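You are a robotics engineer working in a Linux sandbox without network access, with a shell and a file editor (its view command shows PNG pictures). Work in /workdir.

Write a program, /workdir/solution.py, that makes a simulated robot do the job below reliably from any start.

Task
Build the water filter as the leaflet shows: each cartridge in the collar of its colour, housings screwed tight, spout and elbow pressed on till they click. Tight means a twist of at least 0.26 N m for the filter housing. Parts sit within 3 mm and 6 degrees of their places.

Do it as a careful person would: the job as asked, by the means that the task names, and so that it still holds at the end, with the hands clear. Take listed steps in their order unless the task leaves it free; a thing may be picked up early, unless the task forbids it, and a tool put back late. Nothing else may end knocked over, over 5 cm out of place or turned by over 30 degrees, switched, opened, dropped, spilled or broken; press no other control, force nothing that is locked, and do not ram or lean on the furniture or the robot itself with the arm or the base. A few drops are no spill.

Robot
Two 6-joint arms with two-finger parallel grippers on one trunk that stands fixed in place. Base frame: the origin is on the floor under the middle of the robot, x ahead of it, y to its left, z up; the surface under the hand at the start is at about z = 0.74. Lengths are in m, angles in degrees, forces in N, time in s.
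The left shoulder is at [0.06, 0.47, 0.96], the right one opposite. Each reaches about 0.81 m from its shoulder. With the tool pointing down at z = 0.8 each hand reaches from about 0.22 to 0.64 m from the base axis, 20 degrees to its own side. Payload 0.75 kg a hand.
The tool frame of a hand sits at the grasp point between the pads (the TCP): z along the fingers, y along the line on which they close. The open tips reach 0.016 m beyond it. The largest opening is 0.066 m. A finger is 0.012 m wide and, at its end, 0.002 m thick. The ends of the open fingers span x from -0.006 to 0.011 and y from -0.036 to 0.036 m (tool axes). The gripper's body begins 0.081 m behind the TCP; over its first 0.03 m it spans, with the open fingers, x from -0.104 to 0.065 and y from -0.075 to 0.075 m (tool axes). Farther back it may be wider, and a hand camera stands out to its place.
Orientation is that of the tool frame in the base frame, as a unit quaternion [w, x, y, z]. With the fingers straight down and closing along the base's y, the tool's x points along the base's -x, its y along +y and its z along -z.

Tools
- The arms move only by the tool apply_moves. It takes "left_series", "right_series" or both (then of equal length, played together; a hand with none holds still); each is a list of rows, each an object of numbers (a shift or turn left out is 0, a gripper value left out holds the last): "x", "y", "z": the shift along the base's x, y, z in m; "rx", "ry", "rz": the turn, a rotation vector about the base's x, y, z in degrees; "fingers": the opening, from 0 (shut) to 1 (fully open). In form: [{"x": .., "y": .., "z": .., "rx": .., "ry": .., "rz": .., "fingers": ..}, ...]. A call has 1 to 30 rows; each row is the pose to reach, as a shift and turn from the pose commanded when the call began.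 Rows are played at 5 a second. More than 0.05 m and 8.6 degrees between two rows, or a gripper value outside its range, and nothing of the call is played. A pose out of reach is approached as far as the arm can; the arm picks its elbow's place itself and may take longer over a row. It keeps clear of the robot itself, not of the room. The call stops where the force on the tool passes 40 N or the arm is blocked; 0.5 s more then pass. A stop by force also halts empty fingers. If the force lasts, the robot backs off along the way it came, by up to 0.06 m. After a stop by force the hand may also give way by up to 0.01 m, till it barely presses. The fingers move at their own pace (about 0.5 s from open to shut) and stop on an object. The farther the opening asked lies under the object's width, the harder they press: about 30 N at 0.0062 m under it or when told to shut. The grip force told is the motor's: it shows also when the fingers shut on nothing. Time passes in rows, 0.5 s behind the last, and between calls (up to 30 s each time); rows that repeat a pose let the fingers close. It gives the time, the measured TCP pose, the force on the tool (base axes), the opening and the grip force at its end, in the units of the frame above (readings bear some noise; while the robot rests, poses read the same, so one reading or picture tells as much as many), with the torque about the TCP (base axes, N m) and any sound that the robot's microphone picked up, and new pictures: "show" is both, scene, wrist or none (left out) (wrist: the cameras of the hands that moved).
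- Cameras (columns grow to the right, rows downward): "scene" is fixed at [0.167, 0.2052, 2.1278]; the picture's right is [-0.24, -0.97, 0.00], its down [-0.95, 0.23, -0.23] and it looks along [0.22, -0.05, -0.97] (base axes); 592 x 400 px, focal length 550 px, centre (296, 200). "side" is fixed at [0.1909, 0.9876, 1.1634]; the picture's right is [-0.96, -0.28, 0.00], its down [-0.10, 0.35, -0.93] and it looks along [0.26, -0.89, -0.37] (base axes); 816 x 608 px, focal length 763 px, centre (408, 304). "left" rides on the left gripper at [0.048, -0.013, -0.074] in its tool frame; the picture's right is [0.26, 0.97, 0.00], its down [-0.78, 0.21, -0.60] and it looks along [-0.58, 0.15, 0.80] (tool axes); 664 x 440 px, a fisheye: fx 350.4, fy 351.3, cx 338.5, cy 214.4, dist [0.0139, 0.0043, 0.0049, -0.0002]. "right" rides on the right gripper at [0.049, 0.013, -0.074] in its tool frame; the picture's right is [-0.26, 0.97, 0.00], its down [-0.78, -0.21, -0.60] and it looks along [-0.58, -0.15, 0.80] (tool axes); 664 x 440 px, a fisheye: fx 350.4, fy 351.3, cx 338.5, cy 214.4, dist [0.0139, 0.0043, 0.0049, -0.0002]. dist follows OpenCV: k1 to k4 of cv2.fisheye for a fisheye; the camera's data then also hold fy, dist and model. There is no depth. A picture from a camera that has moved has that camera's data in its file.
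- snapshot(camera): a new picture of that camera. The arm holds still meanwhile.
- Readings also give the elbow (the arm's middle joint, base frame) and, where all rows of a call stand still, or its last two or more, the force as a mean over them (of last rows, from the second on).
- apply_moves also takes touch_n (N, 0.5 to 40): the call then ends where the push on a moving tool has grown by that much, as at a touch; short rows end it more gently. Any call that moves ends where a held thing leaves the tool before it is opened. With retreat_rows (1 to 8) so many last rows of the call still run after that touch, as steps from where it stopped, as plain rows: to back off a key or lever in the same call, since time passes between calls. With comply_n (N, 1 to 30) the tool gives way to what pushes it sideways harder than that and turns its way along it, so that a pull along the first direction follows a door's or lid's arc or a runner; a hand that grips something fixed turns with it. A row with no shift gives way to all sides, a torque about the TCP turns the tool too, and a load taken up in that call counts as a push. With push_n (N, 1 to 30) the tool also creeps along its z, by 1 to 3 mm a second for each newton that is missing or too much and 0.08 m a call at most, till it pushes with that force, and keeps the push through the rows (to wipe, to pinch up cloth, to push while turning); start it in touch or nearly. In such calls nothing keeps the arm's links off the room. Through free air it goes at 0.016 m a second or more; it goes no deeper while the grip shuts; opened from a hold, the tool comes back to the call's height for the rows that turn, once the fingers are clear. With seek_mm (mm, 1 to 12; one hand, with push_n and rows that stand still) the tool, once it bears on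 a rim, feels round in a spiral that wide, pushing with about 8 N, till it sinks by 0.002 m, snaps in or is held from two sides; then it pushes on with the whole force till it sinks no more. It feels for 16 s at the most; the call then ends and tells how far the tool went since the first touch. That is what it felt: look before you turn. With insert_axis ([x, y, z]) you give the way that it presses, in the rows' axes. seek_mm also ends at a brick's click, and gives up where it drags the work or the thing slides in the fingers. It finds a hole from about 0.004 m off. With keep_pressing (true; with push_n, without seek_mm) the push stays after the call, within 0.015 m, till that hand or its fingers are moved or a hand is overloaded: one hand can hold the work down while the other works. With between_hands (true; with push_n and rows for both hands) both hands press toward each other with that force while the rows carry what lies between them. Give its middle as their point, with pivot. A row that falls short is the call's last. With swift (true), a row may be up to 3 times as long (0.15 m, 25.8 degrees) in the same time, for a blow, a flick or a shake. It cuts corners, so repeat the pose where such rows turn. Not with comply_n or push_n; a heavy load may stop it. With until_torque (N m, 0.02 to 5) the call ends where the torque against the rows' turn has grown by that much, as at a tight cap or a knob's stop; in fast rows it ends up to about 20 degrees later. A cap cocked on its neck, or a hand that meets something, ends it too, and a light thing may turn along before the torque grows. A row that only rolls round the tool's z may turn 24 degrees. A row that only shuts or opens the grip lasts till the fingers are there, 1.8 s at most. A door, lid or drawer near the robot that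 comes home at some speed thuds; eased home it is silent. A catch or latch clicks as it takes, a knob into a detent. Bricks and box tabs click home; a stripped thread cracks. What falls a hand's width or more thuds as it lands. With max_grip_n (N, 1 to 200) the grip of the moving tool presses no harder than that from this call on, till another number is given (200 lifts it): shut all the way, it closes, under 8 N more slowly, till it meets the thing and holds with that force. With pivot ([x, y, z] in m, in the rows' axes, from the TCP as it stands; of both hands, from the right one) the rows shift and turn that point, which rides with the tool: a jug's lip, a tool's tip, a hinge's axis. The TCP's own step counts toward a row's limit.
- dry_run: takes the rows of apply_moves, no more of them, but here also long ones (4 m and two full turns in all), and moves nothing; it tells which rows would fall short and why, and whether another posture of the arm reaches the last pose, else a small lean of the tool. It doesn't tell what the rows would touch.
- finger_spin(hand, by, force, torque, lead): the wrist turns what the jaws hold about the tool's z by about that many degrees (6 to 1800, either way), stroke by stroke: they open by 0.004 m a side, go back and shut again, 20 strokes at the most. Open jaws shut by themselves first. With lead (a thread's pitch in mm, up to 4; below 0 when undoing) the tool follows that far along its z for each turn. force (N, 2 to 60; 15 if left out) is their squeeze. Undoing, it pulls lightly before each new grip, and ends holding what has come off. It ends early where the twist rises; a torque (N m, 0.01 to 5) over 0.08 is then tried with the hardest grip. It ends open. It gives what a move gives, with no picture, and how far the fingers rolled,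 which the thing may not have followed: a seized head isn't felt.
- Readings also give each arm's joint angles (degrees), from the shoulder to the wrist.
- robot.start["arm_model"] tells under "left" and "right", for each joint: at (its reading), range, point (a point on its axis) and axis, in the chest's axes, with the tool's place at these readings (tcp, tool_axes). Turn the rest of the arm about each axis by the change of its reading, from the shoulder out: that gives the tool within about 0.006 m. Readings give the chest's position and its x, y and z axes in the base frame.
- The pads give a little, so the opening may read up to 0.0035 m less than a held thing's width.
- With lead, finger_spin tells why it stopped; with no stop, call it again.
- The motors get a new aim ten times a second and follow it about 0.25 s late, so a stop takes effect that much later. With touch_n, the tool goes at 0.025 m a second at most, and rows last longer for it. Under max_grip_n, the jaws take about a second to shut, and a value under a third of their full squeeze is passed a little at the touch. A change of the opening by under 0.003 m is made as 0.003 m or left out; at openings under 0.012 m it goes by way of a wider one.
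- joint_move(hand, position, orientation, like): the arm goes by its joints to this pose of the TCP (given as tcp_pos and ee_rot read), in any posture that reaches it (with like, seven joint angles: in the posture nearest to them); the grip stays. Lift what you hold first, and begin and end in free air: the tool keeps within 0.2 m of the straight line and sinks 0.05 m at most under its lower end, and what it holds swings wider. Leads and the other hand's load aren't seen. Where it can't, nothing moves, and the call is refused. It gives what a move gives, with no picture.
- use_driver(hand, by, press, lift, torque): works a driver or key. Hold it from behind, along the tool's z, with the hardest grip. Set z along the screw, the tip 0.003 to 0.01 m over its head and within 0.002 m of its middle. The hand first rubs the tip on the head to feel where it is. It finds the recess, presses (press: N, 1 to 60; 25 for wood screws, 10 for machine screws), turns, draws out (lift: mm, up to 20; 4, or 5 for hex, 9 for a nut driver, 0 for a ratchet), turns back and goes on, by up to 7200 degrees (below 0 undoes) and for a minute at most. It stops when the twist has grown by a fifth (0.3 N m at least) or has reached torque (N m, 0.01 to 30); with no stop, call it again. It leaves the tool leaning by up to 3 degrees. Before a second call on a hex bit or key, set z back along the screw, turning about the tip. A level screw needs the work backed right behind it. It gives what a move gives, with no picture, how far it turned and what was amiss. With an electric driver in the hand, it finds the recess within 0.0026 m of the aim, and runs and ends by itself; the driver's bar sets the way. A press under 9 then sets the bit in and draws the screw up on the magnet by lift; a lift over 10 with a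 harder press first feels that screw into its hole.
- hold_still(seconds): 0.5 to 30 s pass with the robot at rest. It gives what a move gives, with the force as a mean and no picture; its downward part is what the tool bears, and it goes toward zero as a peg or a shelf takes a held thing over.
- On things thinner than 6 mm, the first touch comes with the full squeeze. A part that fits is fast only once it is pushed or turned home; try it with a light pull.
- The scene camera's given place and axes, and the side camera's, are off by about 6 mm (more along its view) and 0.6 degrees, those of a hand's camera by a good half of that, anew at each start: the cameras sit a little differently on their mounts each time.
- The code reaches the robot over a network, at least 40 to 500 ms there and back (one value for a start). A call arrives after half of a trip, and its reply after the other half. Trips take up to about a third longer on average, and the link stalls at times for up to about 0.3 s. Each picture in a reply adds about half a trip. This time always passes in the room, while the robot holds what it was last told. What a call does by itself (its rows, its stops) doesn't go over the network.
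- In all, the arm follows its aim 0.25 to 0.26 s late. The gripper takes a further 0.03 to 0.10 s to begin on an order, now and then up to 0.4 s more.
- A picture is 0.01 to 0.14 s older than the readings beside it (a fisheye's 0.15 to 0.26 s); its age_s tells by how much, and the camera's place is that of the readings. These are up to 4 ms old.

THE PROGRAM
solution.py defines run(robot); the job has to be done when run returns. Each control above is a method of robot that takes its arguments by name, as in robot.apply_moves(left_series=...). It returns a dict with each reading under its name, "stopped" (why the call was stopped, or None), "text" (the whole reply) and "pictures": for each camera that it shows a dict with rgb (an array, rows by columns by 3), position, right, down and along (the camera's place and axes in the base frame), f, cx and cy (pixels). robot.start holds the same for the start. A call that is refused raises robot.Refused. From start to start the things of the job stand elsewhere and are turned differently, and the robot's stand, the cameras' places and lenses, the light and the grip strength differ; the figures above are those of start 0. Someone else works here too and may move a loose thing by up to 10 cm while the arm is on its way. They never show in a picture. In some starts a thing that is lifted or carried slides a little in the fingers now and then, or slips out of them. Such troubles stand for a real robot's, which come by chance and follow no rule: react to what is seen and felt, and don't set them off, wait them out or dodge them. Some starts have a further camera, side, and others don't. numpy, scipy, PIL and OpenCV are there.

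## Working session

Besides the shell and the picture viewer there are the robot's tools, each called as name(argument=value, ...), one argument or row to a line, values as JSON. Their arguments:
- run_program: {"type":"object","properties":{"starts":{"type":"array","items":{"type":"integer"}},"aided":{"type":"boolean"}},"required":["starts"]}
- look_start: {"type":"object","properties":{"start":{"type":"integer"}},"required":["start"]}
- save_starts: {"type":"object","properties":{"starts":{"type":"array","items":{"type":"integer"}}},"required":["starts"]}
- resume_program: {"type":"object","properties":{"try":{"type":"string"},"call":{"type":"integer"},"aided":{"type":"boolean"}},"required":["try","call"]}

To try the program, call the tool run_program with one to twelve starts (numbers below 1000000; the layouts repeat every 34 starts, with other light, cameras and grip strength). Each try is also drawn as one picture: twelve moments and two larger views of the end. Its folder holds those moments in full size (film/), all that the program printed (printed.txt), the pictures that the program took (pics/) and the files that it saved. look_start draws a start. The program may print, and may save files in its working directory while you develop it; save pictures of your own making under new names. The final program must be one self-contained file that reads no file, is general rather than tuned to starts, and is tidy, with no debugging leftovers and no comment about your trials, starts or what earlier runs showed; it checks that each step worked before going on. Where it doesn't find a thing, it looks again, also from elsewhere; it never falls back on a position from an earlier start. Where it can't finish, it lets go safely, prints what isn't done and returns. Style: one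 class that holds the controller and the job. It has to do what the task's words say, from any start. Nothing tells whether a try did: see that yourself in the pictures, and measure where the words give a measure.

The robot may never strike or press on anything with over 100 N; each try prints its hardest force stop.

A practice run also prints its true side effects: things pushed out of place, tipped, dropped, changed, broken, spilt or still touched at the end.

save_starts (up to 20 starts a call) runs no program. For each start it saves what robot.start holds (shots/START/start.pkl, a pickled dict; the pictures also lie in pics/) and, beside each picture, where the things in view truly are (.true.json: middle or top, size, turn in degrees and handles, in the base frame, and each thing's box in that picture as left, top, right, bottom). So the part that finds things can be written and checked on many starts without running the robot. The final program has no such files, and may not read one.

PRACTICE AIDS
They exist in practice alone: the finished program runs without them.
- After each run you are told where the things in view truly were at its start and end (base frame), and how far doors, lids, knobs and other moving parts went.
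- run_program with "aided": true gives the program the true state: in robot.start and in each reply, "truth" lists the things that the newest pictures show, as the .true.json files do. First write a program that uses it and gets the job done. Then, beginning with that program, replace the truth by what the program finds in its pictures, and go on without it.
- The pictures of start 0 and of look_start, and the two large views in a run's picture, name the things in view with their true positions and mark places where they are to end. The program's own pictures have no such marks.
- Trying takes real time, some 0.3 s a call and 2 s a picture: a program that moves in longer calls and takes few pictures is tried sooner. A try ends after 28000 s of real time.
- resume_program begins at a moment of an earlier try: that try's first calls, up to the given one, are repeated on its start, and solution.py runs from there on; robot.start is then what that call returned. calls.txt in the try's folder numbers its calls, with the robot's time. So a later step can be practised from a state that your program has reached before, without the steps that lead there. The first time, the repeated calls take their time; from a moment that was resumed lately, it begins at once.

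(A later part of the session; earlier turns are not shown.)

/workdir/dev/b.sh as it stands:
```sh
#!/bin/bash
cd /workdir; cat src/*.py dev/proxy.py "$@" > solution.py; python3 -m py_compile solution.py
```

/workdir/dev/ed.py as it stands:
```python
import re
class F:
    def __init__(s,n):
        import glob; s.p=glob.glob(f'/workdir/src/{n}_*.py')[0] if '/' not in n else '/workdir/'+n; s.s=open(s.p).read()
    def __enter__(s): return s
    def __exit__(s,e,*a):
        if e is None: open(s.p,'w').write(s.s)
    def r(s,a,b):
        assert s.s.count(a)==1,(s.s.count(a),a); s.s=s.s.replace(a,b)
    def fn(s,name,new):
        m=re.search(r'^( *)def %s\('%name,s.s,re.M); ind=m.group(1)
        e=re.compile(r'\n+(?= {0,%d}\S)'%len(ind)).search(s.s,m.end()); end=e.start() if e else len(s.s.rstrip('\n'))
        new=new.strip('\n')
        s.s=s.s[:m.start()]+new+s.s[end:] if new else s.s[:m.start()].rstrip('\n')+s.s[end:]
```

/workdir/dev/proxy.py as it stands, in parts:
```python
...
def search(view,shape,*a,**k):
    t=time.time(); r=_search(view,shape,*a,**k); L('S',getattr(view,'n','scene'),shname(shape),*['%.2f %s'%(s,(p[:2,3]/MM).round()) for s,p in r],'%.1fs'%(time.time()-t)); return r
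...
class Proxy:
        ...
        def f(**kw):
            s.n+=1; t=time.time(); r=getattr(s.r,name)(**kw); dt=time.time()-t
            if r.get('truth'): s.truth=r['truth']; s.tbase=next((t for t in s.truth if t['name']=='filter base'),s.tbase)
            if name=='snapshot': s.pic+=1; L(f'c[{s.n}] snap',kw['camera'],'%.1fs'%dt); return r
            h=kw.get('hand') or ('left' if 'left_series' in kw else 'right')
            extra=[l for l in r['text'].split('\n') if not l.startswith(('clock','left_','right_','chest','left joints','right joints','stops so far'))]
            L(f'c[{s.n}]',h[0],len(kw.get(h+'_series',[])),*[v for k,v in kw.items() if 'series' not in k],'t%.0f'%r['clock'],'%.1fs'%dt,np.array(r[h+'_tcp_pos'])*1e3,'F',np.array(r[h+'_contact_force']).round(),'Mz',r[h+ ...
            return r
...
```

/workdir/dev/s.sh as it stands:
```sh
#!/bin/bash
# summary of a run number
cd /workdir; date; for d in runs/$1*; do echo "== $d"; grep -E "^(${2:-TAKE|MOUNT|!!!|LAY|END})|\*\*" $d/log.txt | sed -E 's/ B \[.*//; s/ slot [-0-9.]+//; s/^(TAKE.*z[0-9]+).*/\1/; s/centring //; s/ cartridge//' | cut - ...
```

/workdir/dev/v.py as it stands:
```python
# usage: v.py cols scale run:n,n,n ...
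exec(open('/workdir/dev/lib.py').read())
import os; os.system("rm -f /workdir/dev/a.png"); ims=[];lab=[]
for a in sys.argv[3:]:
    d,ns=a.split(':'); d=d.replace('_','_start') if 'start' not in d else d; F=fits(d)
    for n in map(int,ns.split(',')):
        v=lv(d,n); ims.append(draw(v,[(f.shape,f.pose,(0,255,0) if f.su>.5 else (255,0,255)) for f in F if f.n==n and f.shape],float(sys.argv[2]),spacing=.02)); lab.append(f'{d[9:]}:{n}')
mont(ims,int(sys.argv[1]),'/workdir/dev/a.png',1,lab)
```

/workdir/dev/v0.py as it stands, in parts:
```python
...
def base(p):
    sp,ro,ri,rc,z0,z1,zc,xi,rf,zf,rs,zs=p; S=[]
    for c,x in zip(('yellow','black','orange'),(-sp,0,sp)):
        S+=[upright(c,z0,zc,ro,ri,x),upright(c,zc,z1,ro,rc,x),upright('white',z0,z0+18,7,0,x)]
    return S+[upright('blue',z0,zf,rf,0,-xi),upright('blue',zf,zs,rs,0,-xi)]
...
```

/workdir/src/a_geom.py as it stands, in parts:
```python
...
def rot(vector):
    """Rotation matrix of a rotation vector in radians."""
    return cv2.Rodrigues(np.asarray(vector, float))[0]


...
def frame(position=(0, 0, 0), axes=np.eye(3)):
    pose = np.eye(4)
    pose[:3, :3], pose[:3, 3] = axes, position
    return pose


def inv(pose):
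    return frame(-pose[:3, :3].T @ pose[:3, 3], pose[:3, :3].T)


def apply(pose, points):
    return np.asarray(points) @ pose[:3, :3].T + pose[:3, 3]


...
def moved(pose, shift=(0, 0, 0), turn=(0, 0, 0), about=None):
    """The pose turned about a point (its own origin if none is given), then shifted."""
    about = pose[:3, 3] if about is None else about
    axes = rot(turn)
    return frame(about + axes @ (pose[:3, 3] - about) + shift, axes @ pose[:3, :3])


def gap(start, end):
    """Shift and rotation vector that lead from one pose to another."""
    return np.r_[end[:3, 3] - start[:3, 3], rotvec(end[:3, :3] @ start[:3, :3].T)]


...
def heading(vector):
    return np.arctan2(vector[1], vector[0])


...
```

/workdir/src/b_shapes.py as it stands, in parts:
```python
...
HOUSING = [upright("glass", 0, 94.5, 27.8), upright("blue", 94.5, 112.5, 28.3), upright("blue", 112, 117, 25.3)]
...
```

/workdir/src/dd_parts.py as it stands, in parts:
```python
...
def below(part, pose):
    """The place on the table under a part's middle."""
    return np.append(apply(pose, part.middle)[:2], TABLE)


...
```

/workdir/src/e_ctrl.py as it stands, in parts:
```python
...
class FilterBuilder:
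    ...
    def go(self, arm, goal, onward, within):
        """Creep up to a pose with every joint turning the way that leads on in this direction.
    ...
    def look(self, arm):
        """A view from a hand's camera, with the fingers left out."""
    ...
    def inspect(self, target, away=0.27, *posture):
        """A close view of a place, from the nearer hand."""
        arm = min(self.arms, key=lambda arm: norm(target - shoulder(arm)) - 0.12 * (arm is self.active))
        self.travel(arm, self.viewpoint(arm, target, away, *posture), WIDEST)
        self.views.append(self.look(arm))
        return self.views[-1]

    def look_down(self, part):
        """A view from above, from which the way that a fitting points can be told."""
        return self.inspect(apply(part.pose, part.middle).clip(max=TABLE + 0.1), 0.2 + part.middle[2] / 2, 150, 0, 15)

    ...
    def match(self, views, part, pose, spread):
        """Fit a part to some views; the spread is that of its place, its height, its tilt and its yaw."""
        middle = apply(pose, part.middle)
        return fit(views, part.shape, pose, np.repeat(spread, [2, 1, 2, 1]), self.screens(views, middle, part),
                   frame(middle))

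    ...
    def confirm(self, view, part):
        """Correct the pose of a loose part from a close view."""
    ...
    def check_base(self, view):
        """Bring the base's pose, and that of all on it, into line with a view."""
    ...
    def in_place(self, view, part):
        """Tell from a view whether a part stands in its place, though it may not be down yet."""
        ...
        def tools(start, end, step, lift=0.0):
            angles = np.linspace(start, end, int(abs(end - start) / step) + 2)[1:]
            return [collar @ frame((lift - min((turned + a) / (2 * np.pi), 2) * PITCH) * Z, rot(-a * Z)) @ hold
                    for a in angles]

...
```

```bash
cd /workdir && dev/s.sh 041_start13 'TAKE|TOOK|HOLD|MOUNT|!!!|LAY|END' 150; grep -E '^END|!!!' runs/041_start1[24]/log.txt
```

```text
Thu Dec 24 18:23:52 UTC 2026
== runs/041_start13
TAKE seal left tilt 12 z8
TOOK w5.6 true [-131. -102.] foot 1 yaw 243 tilt 1 err [-0.1 -2.6 -1.7]
HOLD seal tilt 2.2 true [-1. 3.] foot 55 yaw 212 tilt 1 err [-0.7 0.9 -1.5]
MOUNT seal True [0.6 0.3 -2.1 0.7 -1.8 74.8] true [1. -1.] foot 26 yaw 216 tilt 0 err [-0.5 1.2 -2.1]
TAKE seal left tilt -12 z8
TOOK w5.6 true [-157. -150.] foot 0 yaw 89 tilt 0 err [-1.4 2.2 -0. ]
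HOLD seal tilt 1.9 true [-1. 0.] foot 54 yaw -15 tilt 0 err [0.1 0.2 -1.3]
MOUNT seal True [-1. 0.9 0.1 2.5 3.9 -60.1] true [-1. 0.] foot 25 yaw -18 tilt 10 err [0.1 0.7 -5. ]
TAKE seal left tilt 24 z9
TOOK w5.4 true [-246. 18.] foot 0 yaw 97 tilt 2 err [2.6 -2.1 -3.4]
HOLD seal tilt 3.5 true [-1. 4.] foot 56 yaw 7 tilt 3 err [0.5 0.4 -0.7]
MOUNT seal True [-0.4 -0.7 -0.8 -0.3 -0.4 90.2] true [0. -1.] foot 26 yaw 5 tilt 0 err [-0.4 0.3 -0.8]
TAKE orange left tilt 12 z90
TOOK w39.9 true [-318. 52.] foot 0 yaw 11 tilt 0 err [-0.2 1. -0.7]
HOLD orange tilt 0.5 true [3. -4.] foot 55 yaw 11 tilt 1 err [0.4 -0.7 -0.1]
MOUNT orange True [0.4 -0.7 -0.5 -0.4 -0.4 75.2] true [-1. 0.] foot 26 yaw 12 tilt 0 err [0.9 -0.7 -0. ]
TAKE black left tilt 12 z90
!!! Trying again: the black isn't where it was.
MOUNT black False [-252.7 -144.6 -26.5 -0.1 -0. 14.2] true [-253. -144.] foot 0 yaw 0 tilt 0 err [0.3 -0.5 0. ]
TAKE black left tilt 12 z90
TOOK w39.3 true [-252. -143.] foot 0 yaw 0 tilt 0 err [-0.6 0.3 -2.2]
HOLD black tilt 0.4 true [0. 0.] foot 58 yaw 77 tilt 0 err [-0.2 0.2 0.7]
MOUNT black True [-0.2 -1.5 0.2 -0.7 0.6 74.8] true [0. 0.] foot 26 yaw 77 tilt 0 err [-0.2 -0.6 0.7]
TAKE yellow left tilt 12 z90
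TOOK w38.9 true [-56. 131.] foot 0 yaw 134 tilt 0 err [0.9 0.8 -0.9]
HOLD yellow tilt 0.1 true [2. -3.] foot 61 yaw 134 tilt 0 err [0.2 0.3 0. ]
MOUNT yellow True [0.1 1.3 -0.5 0.1 -0.3 44.8] true [0. 1.] foot 26 yaw 134 tilt 0 err [-0.1 0.1 -0. ]
TAKE ring left tilt 12 z8
TOOK w44.5 true [167. -130.] foot 0 yaw 73 tilt 0 err [-1.6 -0.6 0.6]
HOLD ring tilt 0.4 true [-2. 3.] foot 150 yaw 148 tilt 0 err [-0.1 -0.1 0.4]
MOUNT ring True [0.6 -0.5 0.3 -2.1 0.1 75.2] true [0. 0.] foot 126 yaw 148 tilt 0 err [0.5 -0.4 0.3]
TAKE ring left tilt 0 z7
TOOK w44.4 true [143. -120.] foot 0 yaw 173 tilt 0 err [0.7 -1.4 0.5]
HOLD ring tilt 0.7 true [-1. 1.] foot 152 yaw -67 tilt 0 err [0.3 -0.7 0.5]
MOUNT ring True [0.1 0.5 1.3 -4.4 -1.1 150. ] true [0. 1.] foot 126 yaw -67 tilt 0 err [-0.2 -0.5 1.2]
TAKE ring right tilt -24 z9
TOOK w44.5 true [190. -148.] foot 0 yaw 62 tilt 0 err [-1.5 2.2 2.3]
HOLD ring tilt 1.0 true [5. -3.] foot 150 yaw 181 tilt 1 err [-0.3 0.1 1.4]
MOUNT ring True [0.6 0.7 1.3 0.9 -1. -59.7] true [0. 0.] foot 126 yaw 182 tilt 0 err [0.5 0.7 1.3]
TAKE housing right tilt 35 z104
TOOK w55.2 true [28. 123.] foot 0 yaw -19 tilt 0 err [0.5 -5.1 -1.1]
HOLD housing tilt 0.4 true [-1. 3.] foot 151 yaw -49 tilt 1 err [-0.6 -3.5 -0.8]
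MOUNT housing True [0. 0. 5.1 0.1 -0. 104.9] true [0. 0.] foot 37 yaw -49 tilt 0 err [0.1 -0. 0.6]
TAKE housing left tilt 24 z104
TOOK w55.2 true [0. 0.] foot 37 yaw -49 tilt 0 err [0.1 -0. 0.6]
c[332] l 30 0.35 t700 23.1s [445.2 18.9 884.7] F [7. -6. 4.] Mz -0.14 w53.0/23 ** stopped in row 18 (left hand): the torque grew by the amount asked; 
MOUNT housing False [4.3 -6.9 0.2 3.5 -4.7 21.5] true [0.1 0.7] foot 32 yaw -58 tilt 0 err [0.2 -12. 0.4]
!!! Trying again: the housing isn't in its place.
TAKE housing left tilt 6 z104
TOOK w55.0 true [164.1 0.7] foot 32 yaw -58 tilt 0 err [1.8 -13.3 1.3]
c[345] l 14 t720 14.7s [432. 62.7 1026.2] F [-5. 5. -2.] Mz 0.02 w0.0/19 ** stopped in row 7 (left hand): the held thing left the tool; the commanded 
!!! Trying again: the housing isn't in the fingers.
MOUNT yellow True [1.6 0.7 -0.6 -0.2 -1.6 44.8] true [-0.1 0.7] foot 26 yaw 135 tilt 0 err [0.2 -0.4 -0.1]
MOUNT black True [-1.9 -0.6 -1.1 0.3 0.6 74.8] true [0. 0.] foot 26 yaw 67 tilt 0 err [-1.3 -0.4 -0.6]
MOUNT orange False [0.4 -0.7 -0.5 -0.4 -0.4 75.2] true [1.1 0.3] foot 26 yaw -1 tilt 0 err [-1.2 -1. -0. ]
!!! Trying again: a orange can't be found.
END real 1351
runs/041_start12/log.txt:!!! The water filter is built.
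runs/041_start12/log.txt:END real 2083
runs/041_start14/log.txt:!!! Trying again: the centring ring isn't where it was.
runs/041_start14/log.txt:!!! The water filter is built.
runs/041_start14/log.txt:END real 2024
```

```bash
cd /workdir && awk '/^c\[310\]/,/^c\[346\]/' runs/041_start13/log.txt | cut -c1-230
```

```text
c[310] l 24 0.35 t652 22.3s [447.6 24.2 889.4] F [-16. 12. 3.] Mz 0.21 w54.7/25
c[311] l 1 200 t654 5.5s [447.8 23.6 889.6] F [7. -8. 2.] Mz 0.04 w65.7/0
c[312] l 25 t659 6.2s [453.3 28.9 913.7] F [-9. 14. -2.] Mz -0.17 w65.7/0
c[313] l 4 t661 1.7s [451.3 29.1 886.7] F [-6. 8. -0.] Mz -0.14 w65.7/0
c[314] l 1 t662 1.0s [451.5 28.8 886.3] F [-5. 6. 1.] Mz -0.1 w65.7/0
c[315] l 1 t663 1.1s [451.6 28.8 884.7] F [-6. 10. 2.] Mz -0.05 w65.7/0
c[316] l 1 t664 1.1s [452.9 28. 885. ] F [0. -3. 2.] Mz -0.09 w65.7/0
c[317] l 3 t666 1.6s [452.4 28. 885.5] F [4. -6. 2.] Mz -0.03 w65.7/0
c[318] l 1 t667 1.1s [451.8 29.4 885.1] F [-5. 7. -0.] Mz -0.08 w65.7/0
c[319] l 1 t668 1.1s [452.3 30.3 885.4] F [-7. 10. 1.] Mz -0.14 w65.7/0
c[320] l 1 t669 1.0s [453.2 29. 884.9] F [-3. 5. 0.] Mz 0.03 w65.7/0
go 8 [0.6 -0.2 -1.1 0. -0.1 -0.2]
c[321] l 1 200 t671 5.5s [453.5 30.8 884.9] F [4. -6. 5.] Mz 0.1 w54.7/25
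c[322] l 24 0.35 t676 24.4s [445.5 22.4 887.8] F [-16. 10. 1.] Mz 0.15 w54.6/25
c[323] l 1 200 t678 5.1s [444.3 22. 888.1] F [-4. 4. -1.] Mz 0.03 w65.6/0
c[324] l 25 t684 6.4s [452.8 29.3 914.7] F [-10. 15. -2.] Mz -0.13 w65.6/0
c[325] l 4 t686 2.4s [451.6 26.9 888.5] F [2. -3. 4.] Mz -0.09 w65.6/0
c[326] l 1 t687 1.1s [451.5 27.6 884.1] F [2. -4. 3.] Mz -0.02 w65.6/0
c[327] l 1 t688 1.2s [451.4 32.1 879.9] F [-10. 13. -0.] Mz -0.1 w65.6/0
c[328] l 1 t689 1.1s [453.9 30.3 880.4] F [-3. 4. 0.] Mz -0.08 w65.6/0
c[329] l 3 t690 1.6s [453. 29.4 883.7] F [5. -7. 2.] Mz 0.0 w65.6/0
go 5 [-0. 0.3 -1.4 0.1 0.1 -0.1]
c[330] l 1 200 t692 5.1s [453.4 31. 883. ] F [-2. 4. 1.] Mz -0.14 w53.8/25
c[331] l 5 0.35 t694 7.3s [453.4 27.1 883.4] F [14. -18. -2.] Mz 0.22 w53.8/24
c[332] l 30 0.35 t700 23.1s [445.2 18.9 884.7] F [7. -6. 4.] Mz -0.14 w53.0/23 ** stopped in row 18 (left hand): the torque grew by the amount asked; the commanded pose is now the measured one
c[333] l 2 t701 5.0s [444.2 18.7 884.7] F [9. -16. -3.] Mz 0.82 w53.0/23
c[334] l 1 200 t703 6.1s [443.1 19.1 884.4] F [-6. 6. -0.] Mz -0.03 w66.0/0
c[335] l 5 t705 1.9s [437.2 36.6 935.1] F [9. -10. -1.] Mz -0.08 w66.0/0
c[336] snap left 2.2s
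F 336 ? 0.00 [0. 0. 0. 0. 0. 0.]
F 336 housing 0.20 [-3.5 -4.2 -5.8 0.3 -0.1 -0. ]
F 336 housing 0.12 [-3. -2.8 -3. 0.1 -0.2 -0. ]
F 336 housing 0.12 [-0.1 0.6 -2. -0.1 0. 0. ]
F 336 housing 0.04 [-0.2 -0.2 -1.3 -0. 0. 0. ]
F 336 housing 0.04 [0.6 0.1 -0.2 -0. 0. -0. ]
F 336 housing 0.91 [-4.8 -6.7 -4.8 0.3 -0. 0. ]
MOUNT housing False [4.3 -6.9 0.2 3.5 -4.7 21.5] true [0.1 0.7] foot 32 yaw -58 tilt 0 err [0.2 -12. 0.4] B [0.443, 0.11] -94.0
!!! Trying again: the housing isn't in its place.
STATE 336 real 1072
TAKE housing left slot -0.082 tilt 6 z104 [-50. 60. -54. 1. 78. -26.]
c[337] l 10 t709 3.6s [439.1 33.8 938.3] F [-7. 8. -1.] Mz -0.12 w66.0/0
c[338] snap left 1.8s
S 338 housing 0.82 [443. 19.] 0.0s
F 338 housing 0.90 [-1.3 0.4 0.8 0. 0.2 -0.9]
c[339] l 5 t711 1.9s [438.8 27.2 888. ] F [2. -4. 3.] Mz 0.13 w66.0/0
c[340] l 1 t712 1.0s [438.2 29.7 882.5] F [-11. 12. -1.] Mz 0.13 w66.0/0
c[341] l 1 t713 1.0s [440.2 29.7 882.3] F [-7. 8. -0.] Mz 0.08 w66.0/0
c[342] l 1 t714 1.1s [441.5 29. 882.5] F [-6. 7. 0.] Mz 0.13 w66.0/0
c[343] l 3 t716 1.5s [439.6 30.2 885.6] F [-11. 12. -1.] Mz 0.14 w66.0/0
go 5 [-0.6 1.8 -0.4 0.4 0.4 0.1]
c[344] l 1 200 t718 5.3s [439.3 29.4 884.9] F [-6. 6. 0.] Mz 0.01 w55.0/25
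TOOK w55.0 true [164.1 0.7] foot 32 yaw -58 tilt 0 err [1.8 -13.3 1.3] B [0.443, 0.11] -94.0
c[345] l 14 t720 14.7s [432. 62.7 1026.2] F [-5. 5. -2.] Mz 0.02 w0.0/19 ** stopped in row 7 (left hand): the held thing left the tool; the commanded pose is now the measured one
!!! Trying again: the housing isn't in the fingers.
STATE 345 real 1105
c[346] l 13 t724 3.3s [382.8 226.2 992.6] F [7. -7. 1.] Mz 0.12 w65.8/0
```

```bash
cd /workdir/dev && grep -n "snap" ../runs/041_start13/log.txt | awk -F'[][]' '$2>280 && $2<365{printf "%s ",$2}'; echo; python3 v.py 2 0.9 041_13:336,347; awk '/^c\[283\]/,/^c\[310\]/' ../runs/041_start13/log.txt | cut -c1-200
```

```text
336 338 347 349 351 354 356 358 361 364 
c[283] l 1 t594 0.9s [453.2 29.6 885.4] F [-2. 2. -1.] Mz -0.11 w66.0/0
go 12 [0.6 0.8 -3.3 0.2 -0.1 -0. ]
c[284] l 1 200 t596 4.3s [453.3 29.6 885.4] F [3. -4. 2.] Mz -0.12 w54.7/25
c[285] l 24 0.35 t601 20.0s [452. 27.8 887.5] F [-7. 4. 0.] Mz 0.19 w54.6/24
c[286] l 1 200 t603 3.8s [450.8 28.6 887.7] F [-12. 8. -1.] Mz -0.03 w65.6/0
c[287] l 25 t609 5.9s [453. 28.6 919.4] F [-9. 16. -2.] Mz -0.14 w65.6/0
c[288] l 4 t610 1.7s [451.9 28.5 889.8] F [-4. 5. 1.] Mz -0.11 w65.6/0
c[289] l 1 t611 1.0s [452.1 28.3 889.3] F [-2. 2. 2.] Mz -0.05 w65.6/0
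c[290] l 1 t612 1.1s [452.2 28.2 886.9] F [2. -4. 3.] Mz -0.06 w65.6/0
c[291] l 1 t614 1.9s [452.6 28.4 886.6] F [2. -4. 2.] Mz 0.0 w65.6/0
c[292] l 3 t615 1.4s [451.6 29. 887.6] F [-2. 3. 1.] Mz -0.01 w65.6/0
c[293] l 1 t616 1.1s [451.8 28.9 887.5] F [-3. 3. 1.] Mz -0.03 w65.6/0
c[294] l 1 t617 1.1s [453.6 28.3 887.5] F [1. -1. 2.] Mz -0.06 w65.6/0
c[295] l 1 t618 1.1s [453.5 28.4 885.4] F [5. -8. 2.] Mz -0.04 w65.6/0
c[296] l 3 t620 1.5s [453.5 27.8 889.2] F [5. -6. 3.] Mz -0.04 w65.6/0
c[297] l 1 t621 1.4s [453.5 29.4 888.2] F [1. -2. 2.] Mz -0.05 w65.6/0
c[298] l 1 t622 1.1s [452.9 29.7 886.8] F [4. -6. 2.] Mz 0.02 w65.6/0
go 11 [0.3 0.5 -1. 0.1 -0.1 0.2]
c[299] l 1 200 t624 4.6s [452.8 30. 886.7] F [-8. 12. -1.] Mz -0.08 w54.5/25
c[300] l 24 0.35 t629 20.5s [449.6 26.5 889.4] F [-15. 12. 1.] Mz 0.16 w54.5/25
c[301] l 1 200 t631 4.3s [448.4 27.2 889.4] F [-12. 10. -2.] Mz -0.03 w66.0/0
c[302] l 25 t637 6.0s [453.8 28.7 916.4] F [-9. 15. -2.] Mz -0.13 w66.0/0
c[303] l 4 t638 2.0s [451.9 28.2 890.6] F [2. -3. 2.] Mz -0.07 w66.0/0
c[304] l 1 t640 1.6s [452.1 27.8 888.5] F [2. -2. 3.] Mz -0.06 w66.0/0
c[305] l 1 t641 1.0s [450.9 29.7 883.9] F [-5. 7. 2.] Mz -0.05 w66.0/0
c[306] l 1 t642 1.1s [452.2 29.9 884.3] F [-4. 6. 2.] Mz -0.07 w66.0/0
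c[307] l 3 t643 1.6s [452.2 28.2 887.7] F [2. -4. 2.] Mz -0.12 w66.0/0
c[308] l 1 t644 1.1s [452.2 29.2 887.6] F [-2. 4. 2.] Mz -0.13 w66.0/0
go 6 [-0.6 0.1 0.7 0.1 0. 0. ]
c[309] l 1 200 t646 4.0s [452.4 30.6 887.4] F [0. -2. 6.] Mz 0.03 w54.6/26
c[310] l 24 0.35 t652 22.3s [447.6 24.2 889.4] F [-16. 12. 3.] Mz 0.21 w54.7/25
```

View /workdir/dev/a.png

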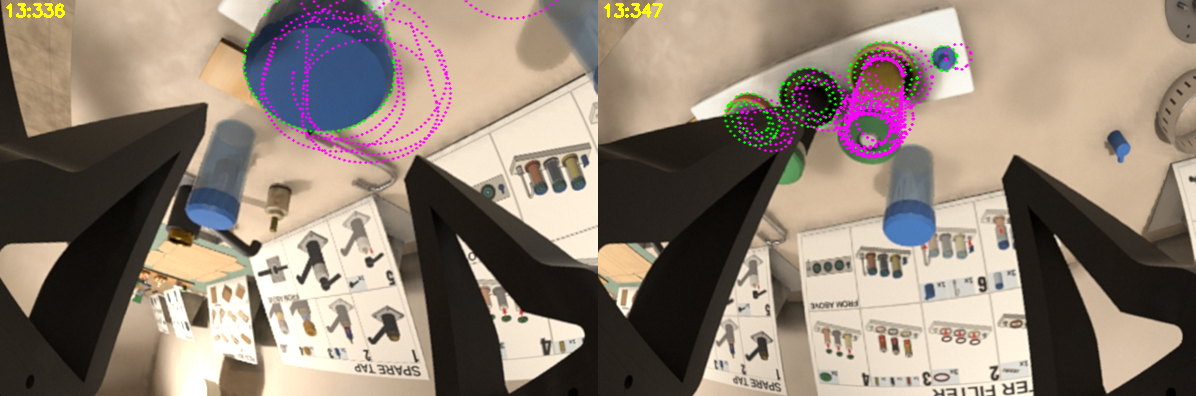

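```bash
cd /workdir && for r in 041_start13 041_start14; do grep -B6 "isn't where it was" runs/$r/log.txt | cut -c1-160; done; for r in 041_start12 041_start14; do echo $r; dev/s.sh $r 'TAKE (hous|spout|elbow)|MOUNT (hous|spout|elbow)|LAY' 150; grep -o ' B \[.*' runs/$r/log.txt | uniq | tr '\n' ' '; done
```

```text
STATE 128 real 410
TAKE black cartridge left slot 0.0 tilt 12 z90 [-16. 10. 39. -18. 36. 74.]
c[129] l 18 t312 5.0s [306. 371.2 891.7] F [-0. 0. 3.] Mz -0.01 w61.9/0
c[130] snap left 2.1s
S 130 black 0.25 [308. 360.] 0.0s
F 130 black 0.48 [0.1 1.8 1.2 0.1 0.1 0.1]
!!! Trying again: the black cartridge isn't where it was.
c[178] snap left 1.9s
S 178 ring 0.00 [284. 5.] 0.00 [308. 25.] 0.0s
F 178 ring 0.00 [0. 0. 0. 0. 0. 0.]
F 178 ring 0.00 [0. 0. 0. 0. 0. 0.]
F 178 ring 0.00 [-0. -0. 0. 0. 0. 0.]
F 178 ring 0.00 [-0. -0. 0. 0. 0. 0.]
!!! Trying again: the centring ring isn't where it was.
041_start12
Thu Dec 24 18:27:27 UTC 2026
== runs/041_start12
TAKE housing right tilt 24 z104
MOUNT housing True [-0.6 0.4 5.1 0. -0.1 105.2] true [0. 0.] foot 37 yaw 15 tilt 0 err [-0.6 0.4 0.6]
TAKE housing left tilt 12 z104
c[348] l 30 0.35 t620 17.1s [411.5 22.1 883.2] F [0. 0. 1.] Mz -0.46 w54.8/32 ** stopped in row 17 (left hand): the torque grew by the amount asked; t
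MOUNT housing True [-0.6 -0.2 -0.1 0. 0. 28.4] true [0. 0.] foot 32 yaw 5 tilt 0 err [-0.6 -0.2 0.4]
TAKE housing right tilt -0 z104
MOUNT housing True [0.1 0.2 4.9 0. -0.4 60.2] true [-0.7 -0.1] foot 37 yaw 97 tilt 0 err [0.5 0.1 0.4]
TAKE housing right tilt -0 z104
c[422] r 30 0.35 t760 14.6s [416.2 -63.4 885.8] F [-10. -10. -5.] Mz -0.56 w54.3/33 ** stopped in row 18 (right hand): the torque grew by the amount a
MOUNT housing True [0. -0. 0.3 0.2 0. -149.4] true [0.2 -1.2] foot 32 yaw 87 tilt 0 err [-0.3 1.1 0.8]
TAKE housing right tilt 35 z104
MOUNT housing True [0.8 0.1 4.9 0. -0.2 135.1] true [-0.3 0.2] foot 37 yaw 27 tilt 0 err [1.1 -0.2 0.4]
TAKE housing left tilt 0 z104
c[495] l 30 0.35 t884 22.7s [400.1 101.8 885.8] F [1. -1. 2.] Mz -0.25 w55.2/33 ** stopped in row 24 (left hand): the torque grew by the amount asked;
MOUNT housing True [0.3 -0. 0.9 0.1 -0.2 -94. ] true [-0.4 -0.8] foot 32 yaw 4 tilt 0 err [0.5 0.9 1.4]
TAKE spout right tilt 1 z46
LAY [514.5 -102.1 752.8]
MOUNT spout False [-18.4 94. -16.3 3.8 92.9 -3.5] true [58.3 63.7] foot -7 yaw 173 tilt 93 err [-1.1 -0.4 0.7]
TAKE spout right tilt 43 z21
c[532] r 3 6 4 [0, 0, -1] t1002 74.9s [432.9 -131.3 804.2] F [2. -6. 9.] Mz -0.03 w22.1/34 ** the right tool went since the first touch: [-0.0007, 0.0
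c[534] r 3 t1003 6.8s [432.8 -131.1 798.7] F [-2. -10. 18.] Mz 0.29 w22.2/33 ** heard: snap
MOUNT spout True [0. -0.3 0.6 0.4 -0.2 -148.4] true [-13.7 20.8] foot 30 yaw 212 tilt 0 err [0.4 -0. 0.4]
TAKE spout right tilt 0 z122
c[554] r 30 t1043 21.0s [423.9 -123.7 904.8] F [11. 10. -3.] Mz 0.08 w8.4/33 ** heard: pop
MOUNT spout True [-0.6 -0.1 0.8 3.1 -0.3 -1. ] true [-1. -29.5] foot 28 yaw -1 tilt 3 err [-0.4 0.7 -0.7]
TAKE spout right tilt -46 z21
c[569] r 2 t1066 3.5s [432. -129.2 801.2] F [-3. -2. 18.] Mz -0.08 w21.9/33 ** heard: snap
MOUNT spout True [-1.2 -0.9 -0.8 -0.1 0.2 0.8] true [0.4 -24.6] foot 30 yaw 0 tilt 0 err [-1. -0.7 -0.8]
TAKE elbow left tilt 20 z20
c[597] l 3 6 4 [0, 0, -1] t1128 25.8s [395.6 162.4 799.1] F [0. 0. 2.] Mz -0.08 w21.7/33 ** the left tool went since the first touch: [-0.0015, 0.0004
MOUNT elbow True [0.1 -0.1 0. 0.2 0.4 -29.1] true [3. 6.2] foot 31 yaw -28 tilt 0 err [0.8 0.1 -1. ]
TAKE elbow left tilt 50 z20
MOUNT elbow True [0.2 -0.2 0.1 0.2 0.8 -13.4] true [2. 6.3] foot 31 yaw -13 tilt 0 err [0.1 0.6 -1. ]
TAKE elbow left tilt -43 z20
c[634] l 2 t1192 5.0s [395. 164.3 796. ] F [7. -1. 19.] Mz -0.1 w21.7/32 ** heard: snap
MOUNT elbow True [0. -0.2 -0.1 0.2 0.1 -2.3] true [0.1 7.5] foot 30 yaw -2 tilt 0 err [0.2 -0.3 -0.2]
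 B [0.409, 0.021] -85.0  B [0.408, 0.019] -85.0  B [0.409, 0.019] -85.0  B [0.407, 0.019] -85.0  B [0.408, 0.019] -85.0  B [0.407, 0.019] -85.0  B [0.408, 0.019] -85.0  B [0.407, 0.019] -85.0 041_start14
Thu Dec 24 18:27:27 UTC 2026
== runs/041_start14
LAY [530. 300. 740.]
TAKE housing right tilt 12 z104
MOUNT housing True [0. -1.3 5.4 0.1 -0.1 90. ] true [-0. -1.] foot 37 yaw -59 tilt 0 err [0. -0.5 0.9]
TAKE housing right tilt -0 z104
c[336] r 30 0.35 t649 23.5s [406. -24.5 884.8] F [-13. -16. -4.] Mz -0.25 w54.5/33 ** stopped in row 23 (right hand): the torque grew by the amount as
c[339] r 1 200 t653 3.8s [405.7 -24.5 884.6] F [1. 0. 0.] Mz 0.01 w66.0/0 ** right hand out of reach, approached as far as the arm can: row 1 (row 1: 
MOUNT housing True [-0.2 -0.4 0.9 -0. 0.1 -134.4] true [-0. 1.] foot 32 yaw -83 tilt 0 err [-0.2 -1.5 1.4]
TAKE housing right tilt -24 z104
MOUNT housing True [-0.3 0.4 5.4 -0.1 0. -15. ] true [0. 1.] foot 37 yaw 244 tilt 0 err [-0.3 -0.6 0.9]
TAKE housing left tilt 0 z104
c[430] l 30 0.35 t829 11.3s [406.5 66.3 886.2] F [1. 1. 1.] Mz -0.43 w54.3/33 ** stopped in row 9 (left hand): the torque grew by the amount asked; th
MOUNT housing True [0.1 -0.3 0.7 0. 0.1 -43. ] true [0. 0.] foot 32 yaw 157 tilt 0 err [0.2 -0.4 1.2]
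TAKE housing right tilt 0 z104
LAY [290. 20. 740.]
TAKE housing left tilt 12 z104
MOUNT housing True [0.2 0.2 5.3 0.3 -0.2 89.9] true [0. 0.] foot 37 yaw 172 tilt 0 err [0.2 -0.2 0.8]
TAKE housing left tilt 0 z104
c[503] l 30 0.35 t986 20.7s [398.8 143. 887.3] F [1. -1. 1.] Mz -0.25 w55.2/33 ** stopped in row 18 (left hand): the torque grew by the amount asked; 
MOUNT housing True [0.2 0.3 0.8 0.2 -0.1 -120.8] true [0. 0.] foot 32 yaw 163 tilt 0 err [0. 0.3 1.3]
TAKE spout right tilt 47 z21
c[523] r 3 6 4 [0, 0, -1] t1040 11.4s [400.3 -87.9 800.6] F [0. 2. 2.] Mz 0.07 w22.1/33 ** the right tool went since the first touch: [0.0005, 0.001, 
MOUNT spout True [0.4 -0.3 0.3 2.4 1.8 103.2] true [29. 6.] foot 28 yaw 104 tilt 3 err [-1.2 -0.8 -0.9]
TAKE spout right tilt -3 z153
MOUNT spout True [-0.6 -0.7 0.2 3.3 0.1 0.5] true [0. -29.] foot 28 yaw 0 tilt 4 err [-0.2 -0.8 -1.4]
TAKE spout right tilt 3 z122
c[568] r 2 t1120 3.6s [406.5 -84.3 897.9] F [-5. -6. 17.] Mz 0.11 w8.4/33 ** heard: snap
MOUNT spout True [-0.1 -0.8 -0.2 -0.1 -0. 2.7] true [1. -24.] foot 30 yaw 2 tilt 0 err [-0.1 -1.2 -0.2]
TAKE elbow left tilt 35 z20
c[596] l 3 6 4 [0, 0, -1] t1191 78.5s [412.5 204.8 807.4] F [-5. -0. 7.] Mz 0.22 w22.0/33 ** the left tool went since the first touch: [0.0001, 0.0001
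c[598] l 3 t1193 6.8s [413.1 204.4 805.9] F [-18. 11. 26.] Mz 0.04 w22.0/33 ** heard: snap
MOUNT elbow True [-0. -0.2 -0.2 0.2 0. -1.3] true [1. 7.] foot 30 yaw -1 tilt 0 err [-0.8 0.2 -0.2]
 B [0.403, 0.06] -90.0  B [0.403, 0.061] -90.0 
```

```bash
cd /workdir/dev && python3 v.py 2 0.9 041_13:130 041_14:178; grep -A14 "isn't where it was" ../runs/041_start14/log.txt | cut -c1-150;  grep -B12 "isn't where it was" ../runs/041_start14/log.txt | head -5| cut -c1-150
```

```text
!!! Trying again: the centring ring isn't where it was.
STATE 178 real 560
c[179] l 14 t394 3.1s [228.9 102.5 958.1] F [3. -9. -0.] Mz 0.09 w65.8/0
c[180] snap left 1.9s
F 180 ? 0.88 [0.7 0.4 -0.4 -0.1 -0. 0.2]
MOUNT centring ring False [45.5 -109.6 -124.4 0. 0.1 33.7] true [113. -101.] foot 0 yaw 181 tilt 0 err [-67.5 -8.6 1.6] B [0.403, 0.06] -90.0
S 180 ring 0.99 [286. 105.] 0.91 [304. -51.] 0.1s
F 180 ring 0.92 [-0.7 -0.6 0.7 -0. -0. -0. ]
FOUND centring ring [285.2 104.3 740.7] [-0. 0. 1.] true [-42. -119.] foot 0 yaw 8 tilt 0 err [0. -0.9 1.2] B [0.403, 0.06] -90.0
TAKE centring ring left slot -0.082 tilt -12 z8 [-24. 62. -31. 10. 67. 47.]
c[181] l 17 t399 4.6s [531.2 285.8 805.7] F [2. -1. 2.] Mz -0.05 w59.8/0
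c[182] snap left 1.8s
S 182 ring 1.00 [530. 302.] 0.0s
F 182 ring 0.94 [-1.7 0.3 0.1 -0. -0. -0. ]
c[183] l 5 t401 1.5s [526.1 295.6 758.4] F [0. 0. 2.] Mz -0.06 w59.8/0
F 176 orange 0.95 [0. 0.7 -0.5 0.5 -0.1 0. ]
F 176 orange 0.93 [-8.3 -0.1 -1.7 0.1 -6.1 -0. ]
MOUNT orange cartridge True [-1.2 0.1 -0.5 0.2 0.5 30.2] true [-1. 0.] foot 26 yaw 161 tilt 0 err [0.3 0. 0. ] B [0.403, 0.06] -90.0
STATE 176 real 554
TAKE centring ring left slot 0.0 tilt 0 z7 [-62. 58. -26. 0. 57. -6.]
```

View /workdir/dev/a.png

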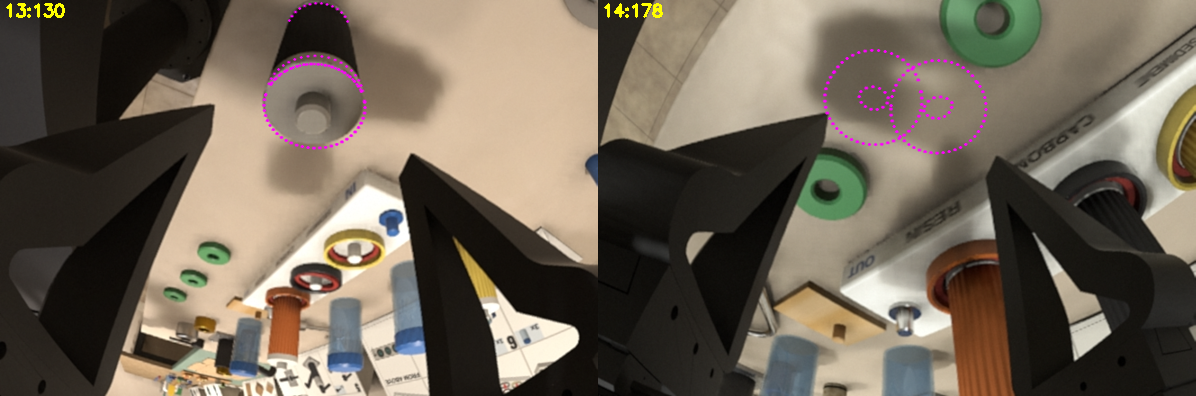

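```bash
cd /workdir/dev && python3 - <<'E'
from ed import F
with F('e') as f:
    f.r("spot, 0.012, 0.8)","spot, 0.012, 0.65)")
    f.r('''        if support < 0.5:
            return
        for other in self.parts:
            if other.mounted:
                other.pose = pose @ inv(self.base) @ other.pose
        self.base = pose
''','''        if support >= 0.5:
            self.note_base(pose)

    def note_base(self, pose):
        for part in self.parts:
            if part.mounted:
                part.pose = pose @ inv(self.base) @ part.pose
        self.base = pose

    def check_housing(self, view, part):
        """The base may slide as a housing is turned on it; see from the housing how far it has got."""
        spot = below(part, part.pose)
        (_, pose), = search(view, HOUSING, [moved(part.pose, -spot)], spot, 0.012)
        pose, support = self.match([view], part, pose, (2, 1, 0.2, 0))
        if support > 0.6:
            self.note_base(moved(self.base, gap(self.base @ frame(part.slot * X), pose)[:3] * [1, 1, 0]))
            part.pose = pose
''')
    f.fn('check_mounted','''
    def check_mounted(self, arm, part):
        """See that a part is in its place; in doubt, from a distance at which the whole base is in view."""
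        if not part.fitting and self.in_place(self.look(arm), part):
            return
        if not part.fitting:
            self.check_base(self.inspect(self.base[:3, 3]))
        if not self.in_place(self.look_down(part), part):
            raise RuntimeError(f"the {part.name} isn't in its place")
''')
    f.r('''        if part.mounted:
            self.check_base(self.look(arm))
        else:
            self.confirm(self.look(arm), part)
''','''        view = self.look(arm)
        if not part.mounted:
            self.confirm(view, part)
        elif part.shape is HOUSING:
            self.check_housing(view, part)
        else:
            self.check_base(view)
''')
    f.r('''        collar = self.base @ frame([part.slot, 0, 0])
        collar = frame([*collar[:2, 3], part.pose[2, 3]], rot(heading(part.pose[:3, 0]) * Z))
''','''        collar = frame(apply(self.base, [part.slot, 0, part.release]), rot(heading(part.pose[:3, 0]) * Z))
''')
    f.r('''                self.go(arm, tools(0, 0, 1)[0], -Z, 1)
''','''                self.check_housing(self.look(arm), part)
                collar[:2, 3] = apply(self.base, part.slot * X)[:2]
                self.go(arm, tools(0, 0, 1)[0], -Z, 1)
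''')
E
grep -n "def screw" -A42 ../src/e_ctrl.py | head -60
```

```text
715:    def screw(self, part):
716-        """Turn a housing stroke by stroke until the twist shows that it is tight."""
717-        arm, hold, share = self.best_stroke(part, -STROKE)
718-        self.take(arm, part, hold)
719-        collar = frame(apply(self.base, [part.slot, 0, part.release]), rot(heading(part.pose[:3, 0]) * Z))
720-        turned, angle, twists = 0.0, 0.0, None
721-
722-        def tools(start, end, step, lift=0.0):
723-            angles = np.linspace(start, end, int(abs(end - start) / step) + 2)[1:]
724-            return [collar @ frame((lift - min((turned + a) / (2 * np.pi), 2) * PITCH) * Z, rot(-a * Z)) @ hold
725-                    for a in angles]
726-
727-        while not twists or (twists[-1] < 0.7 and min(([0] * 4 + twists)[-4:]) < 0.5):
728-            if turned > 1500 * DEG:
729-                self.let_go(arm)
730-                raise RuntimeError("the housing doesn't get tight")
731-            if angle > share * STROKE - 2 * DEG:
732-                self.set_fingers(arm, WIDEST)
733-                self.play(arm, tools(angle, angle, 1, 0.025) + tools(angle, 0, 8 * DEG, 0.025))
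734-                turned, angle = turned + angle, 0.0
735-                self.check_housing(self.look(arm), part)
736-                collar[:2, 3] = apply(self.base, part.slot * X)[:2]
737-                self.go(arm, tools(0, 0, 1)[0], -Z, 1)
738-                self.set_fingers(arm, 0)
739-                self.check_load(arm)
740-            if twists is not None and (len(twists) < 6 or twists[-1] > 0.4):
741-                self.play(arm, tools(angle, angle + 2.5 * DEG, 1), push=4)
742-                angle, twists = angle + 2.5 * DEG, twists + [arm.twist]
743-            else:
744-                early = turned + angle < 670 * DEG
745-                end = min(share * STROKE, 680 * DEG - turned if early else np.inf)
746-                free = self.play(arm, tools(angle, end, (8 if early else 3) * DEG), push=4, until_torque=0.35)
747-                reached = -heading((inv(collar) @ arm.pose @ inv(hold))[:3, 0])
748-                angle, twists = (end, None) if free else (wrap(reached - STROKE / 2) + STROKE / 2, [])
749-        self.let_go(arm)
750-        self.check_mounted(arm, part)
751-        if self.on_seat(part)[2, 3] > 0.004:
752-            raise RuntimeError("the housing is tight but not down")
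753-
754-    def press(self, part):
755-        """Swivel a fitting on its stub until it is seen to point the right way, then press it on until it clicks."""
756-        self.clicked, arm = False, self.active
757-        for _ in range(9):
```

```bash
cd /workdir/dev && python3 - <<'E'
from ed import F
with F('e') as f:
    f.r('''        collar = frame(apply(self.base, [part.slot, 0, part.release]), rot(heading(part.pose[:3, 0]) * Z))
''','''        collar = frame(part.pose[:3, 3], rot(heading(part.pose[:3, 0]) * Z))
''')
    f.r("collar[:2, 3] = apply(self.base, part.slot * X)[:2]","collar[:2, 3] = part.pose[:2, 3]")
    f.r('''            raise RuntimeError("the housing is tight but not down")
''','''            raise RuntimeError("the housing is tight but not down")
        self.check_base(self.inspect(self.base[:3, 3]))
''')
E
grep -n "def check_housing" -A10 ../src/e_ctrl.py; grep -n "def check_mounted" -A10 ../src/e_ctrl.py; cd .. && dev/b.sh
```

```text
364:    def check_housing(self, view, part):
365-        """The base may slide as a housing is turned on it; see from the housing how far it has got."""
366-        spot = below(part, part.pose)
367-        (_, pose), = search(view, HOUSING, [moved(part.pose, -spot)], spot, 0.012)
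368-        pose, support = self.match([view], part, pose, (2, 1, 0.2, 0))
369-        if support > 0.6:
370-            self.note_base(moved(self.base, gap(self.base @ frame(part.slot * X), pose)[:3] * [1, 1, 0]))
371-            part.pose = pose
372-
373-    def check_hold(self, arm):
374-        """See how a part lies in the fingers, in which it may have slid down, and where the base is."""
421:    def check_mounted(self, arm, part):
422-        """See that a part is in its place; in doubt, from a distance at which the whole base is in view."""
423-        if not part.fitting and self.in_place(self.look(arm), part):
424-            return
425-        if not part.fitting:
426-            self.check_base(self.inspect(self.base[:3, 3]))
427-        if not self.in_place(self.look_down(part), part):
428-            raise RuntimeError(f"the {part.name} isn't in its place")
429-
430-    # ------------------------------------------------------------ planning
431-
```

run_program(
  starts=[13,15,16],
  aided=true,
)

```text
start 13: the program ran to its end; ended at 3221 s after 1823 calls; force stops 0; side effects: none; picture: runs/042_start13/film.png
truly, at the start (base frame, m): filter base middle [0.453, 0.11, 0.763], turned -90.0 degrees; housing seal middle [0.47, 0.438, 0.743], turned 9.0 degrees; sediment cartridge middle [0.584, 0.248, 0.795], turned 44.0 degrees; centring ring middle [0.331, 0.047, 0.746], turned 82.0 degrees; housing seal middle [0.304, 0.267, 0.743], turned -2.0 degrees; carbon cartridge middle [0.309, 0.363, 0.795], turned -90.0 degrees; centring ring middle [0.322, -0.057, 0.746], turned -17.0 degrees; housing seal middle [0.349, 0.159, 0.743], turned 155.0 degrees; resin cartridge middle [0.505, 0.346, 0.795], turned -79.0 degrees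; centring ring middle [0.305, -0.162, 0.746], turned -28.0 degrees; filter housing middle [0.581, 0.149, 0.798], turned 154.0 degrees; filter housing middle [0.574, -0.001, 0.798], turned -109.0 degrees; filter housing middle [0.476, -0.212, 0.798], turned -36.0 degrees; inlet elbow middle [0.629, 0.426, 0.755], turned -85.0 degrees; swivel spout middle [0.612, -0.153, 0.749], turned -178.0 degrees; spout holder middle [0.448, -0.118, 0.751], turned -90.0 degrees
truly, at the end (base frame, m): filter base middle [0.454, 0.109, 0.763], turned -90.0 degrees; housing seal middle [0.454, 0.028, 0.769], turned -36.0 degrees; sediment cartridge middle [0.454, 0.191, 0.821], turned 119.0 degrees; centring ring middle [0.454, 0.027, 0.872], turned 131.0 degrees; housing seal middle [0.454, 0.192, 0.769], turned -64.0 degrees; carbon cartridge middle [0.454, 0.109, 0.821], turned -29.0 degrees; centring ring middle [0.455, 0.109, 0.872], turned 79.0 degrees; housing seal middle [0.454, 0.111, 0.769], turned 112.0 degrees; resin cartridge middle [0.454, 0.027, 0.821], turned -49.0 degrees; centring ring middle [0.454, 0.19, 0.872], turned 108.0 degrees; filter housing middle [0.454, 0.109, 0.83], turned -170.0 degrees; filter housing middle [0.454, 0.191, 0.83], turned -163.0 degrees; filter housing middle [0.454, 0.027, 0.83], turned 100.0 degrees; inlet elbow middle [0.629, 0.426, 0.755], turned -85.0 degrees; swivel spout middle [0.429, -0.031, 0.848], turned -96.0 degrees; spout holder middle [0.448, -0.118, 0.751], turned -90.0 degrees
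Trying again: the centring ring has shifted.
Trying again: the housing isn't in the fingers.
Trying again: the spout doesn't click home.
Trying again: the spout doesn't click home.
Trying again: the spout doesn't click home.
Trying again: the spout doesn't click home.
Trying again: the spout doesn't click home.
Trying again: the spout doesn't click home.

start 15: the program ran to its end; ended at 1108 s after 572 calls; force stops 0; side effects: none; picture: runs/042_start15/film.png
truly, at the start (base frame, m): filter base middle [0.444, 0.199, 0.763], turned -85.0 degrees; housing seal middle [0.315, 0.407, 0.743], turned 47.0 degrees; sediment cartridge middle [0.439, 0.532, 0.795], turned 173.0 degrees; centring ring middle [0.621, 0.069, 0.746], turned -53.0 degrees; housing seal middle [0.314, 0.213, 0.743], turned 122.0 degrees; carbon cartridge middle [0.554, 0.31, 0.795], turned -35.0 degrees; centring ring middle [0.293, 0.105, 0.746], turned -80.0 degrees; housing seal middle [0.432, 0.449, 0.743], turned 40.0 degrees; resin cartridge middle [0.722, 0.464, 0.795], turned -116.0 degrees; centring ring middle [0.29, 0.013, 0.746], turned -22.0 degrees; filter housing middle [0.589, 0.161, 0.798], turned -107.0 degrees; filter housing middle [0.325, -0.095, 0.798], turned 116.0 degrees; filter housing middle [0.583, -0.11, 0.798], turned 55.0 degrees; inlet elbow middle [0.519, 0.501, 0.755], turned -45.0 degrees; swivel spout middle [0.466, -0.049, 0.752], turned 71.0 degrees; knurled clamp nut middle [0.393, -0.185, 0.753], turned -90.0 degrees
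truly, at the end (base frame, m): filter base middle [0.444, 0.199, 0.763], turned -86.0 degrees; housing seal middle [0.438, 0.28, 0.769], turned 37.0 degrees; sediment cartridge middle [0.438, 0.28, 0.821], turned 41.0 degrees; centring ring middle [0.444, 0.199, 0.872], turned 36.0 degrees; housing seal middle [0.451, 0.117, 0.769], turned 112.0 degrees; carbon cartridge middle [0.444, 0.199, 0.821], turned -76.0 degrees; centring ring middle [0.438, 0.28, 0.872], turned -30.0 degrees; housing seal middle [0.444, 0.198, 0.769], turned -104.0 degrees; resin cartridge middle [0.451, 0.117, 0.821], turned -173.0 degrees; centring ring middle [0.451, 0.116, 0.872], turned 30.0 degrees; filter housing middle [0.444, 0.199, 0.83], turned -160.0 degrees; filter housing middle [0.451, 0.117, 0.83], turned 138.0 degrees; filter housing middle [0.438, 0.28, 0.83], turned 18.0 degrees; inlet elbow middle [0.44, 0.342, 0.785], turned -84.0 degrees; swivel spout middle [0.43, 0.056, 0.848], turned -89.0 degrees; tall thumb nut middle [0.328, 0.667, 0.775], turned -90.0 degrees
Trying again: the fingers didn't close on the seal.
The water filter is built.

start 16: the program ran to its end; ended at 638 s after 292 calls; force stops 0; side effects: wf sediment is still touched; picture: runs/042_start16/film.png
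truly, at the start (base frame, m): filter base middle [0.37, 0.113, 0.763], turned -95.0 degrees; housing seal middle [0.259, 0.307, 0.743], turned -79.0 degrees; sediment cartridge middle [0.541, 0.423, 0.795], turned 177.0 degrees; centring ring middle [0.261, 0.091, 0.746], turned -18.0 degrees; housing seal middle [0.241, 0.175, 0.743], turned 155.0 degrees; carbon cartridge middle [0.574, 0.281, 0.795], turned 98.0 degrees; centring ring middle [0.254, -0.007, 0.746], turned 50.0 degrees; housing seal middle [0.262, 0.395, 0.743], turned 138.0 degrees; resin cartridge middle [0.371, 0.333, 0.795], turned 9.0 degrees; centring ring middle [0.257, -0.097, 0.746], turned -55.0 degrees; filter housing middle [0.535, 0.123, 0.798], turned 112.0 degrees; filter housing middle [0.564, -0.044, 0.798], turned -130.0 degrees; filter housing middle [0.589, -0.137, 0.798], turned -163.0 degrees; inlet elbow middle [0.504, 0.332, 0.755], turned -126.0 degrees; swivel spout middle [0.366, -0.198, 0.752], turned 90.0 degrees; spout holder middle [0.398, -0.118, 0.751], turned -90.0 degrees
truly, at the end (base frame, m): filter base middle [0.37, 0.113, 0.763], turned -95.0 degrees; housing seal middle [0.37, 0.113, 0.769], turned -65.0 degrees; sediment cartridge middle [0.108, 0.142, 0.099], turned -100.0 degrees; centring ring middle [0.378, 0.193, 0.785], turned -79.0 degrees; housing seal middle [0.363, 0.032, 0.769], turned -163.0 degrees; carbon cartridge middle [0.37, 0.113, 0.821], turned 64.0 degrees; centring ring middle [0.254, -0.007, 0.746], turned 50.0 degrees; housing seal middle [0.377, 0.194, 0.769], turned 74.0 degrees; resin cartridge middle [0.362, 0.032, 0.821], turned 6.0 degrees; centring ring middle [0.257, -0.097, 0.746], turned -55.0 degrees; filter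 housing middle [0.535, 0.123, 0.798], turned 112.0 degrees; filter housing middle [0.564, -0.044, 0.798], turned -130.0 degrees; filter housing middle [0.589, -0.137, 0.798], turned -163.0 degrees; inlet elbow middle [0.504, 0.332, 0.755], turned -126.0 degrees; swivel spout middle [0.366, -0.198, 0.752], turned 90.0 degrees; grind ring middle [0.543, 0.55, 0.76], turned -90.0 degrees
Trying again: the yellow cartridge isn't in its place.
Trying again: the centring ring isn't in its place.
Trying again: a centring ring can't be found.
```

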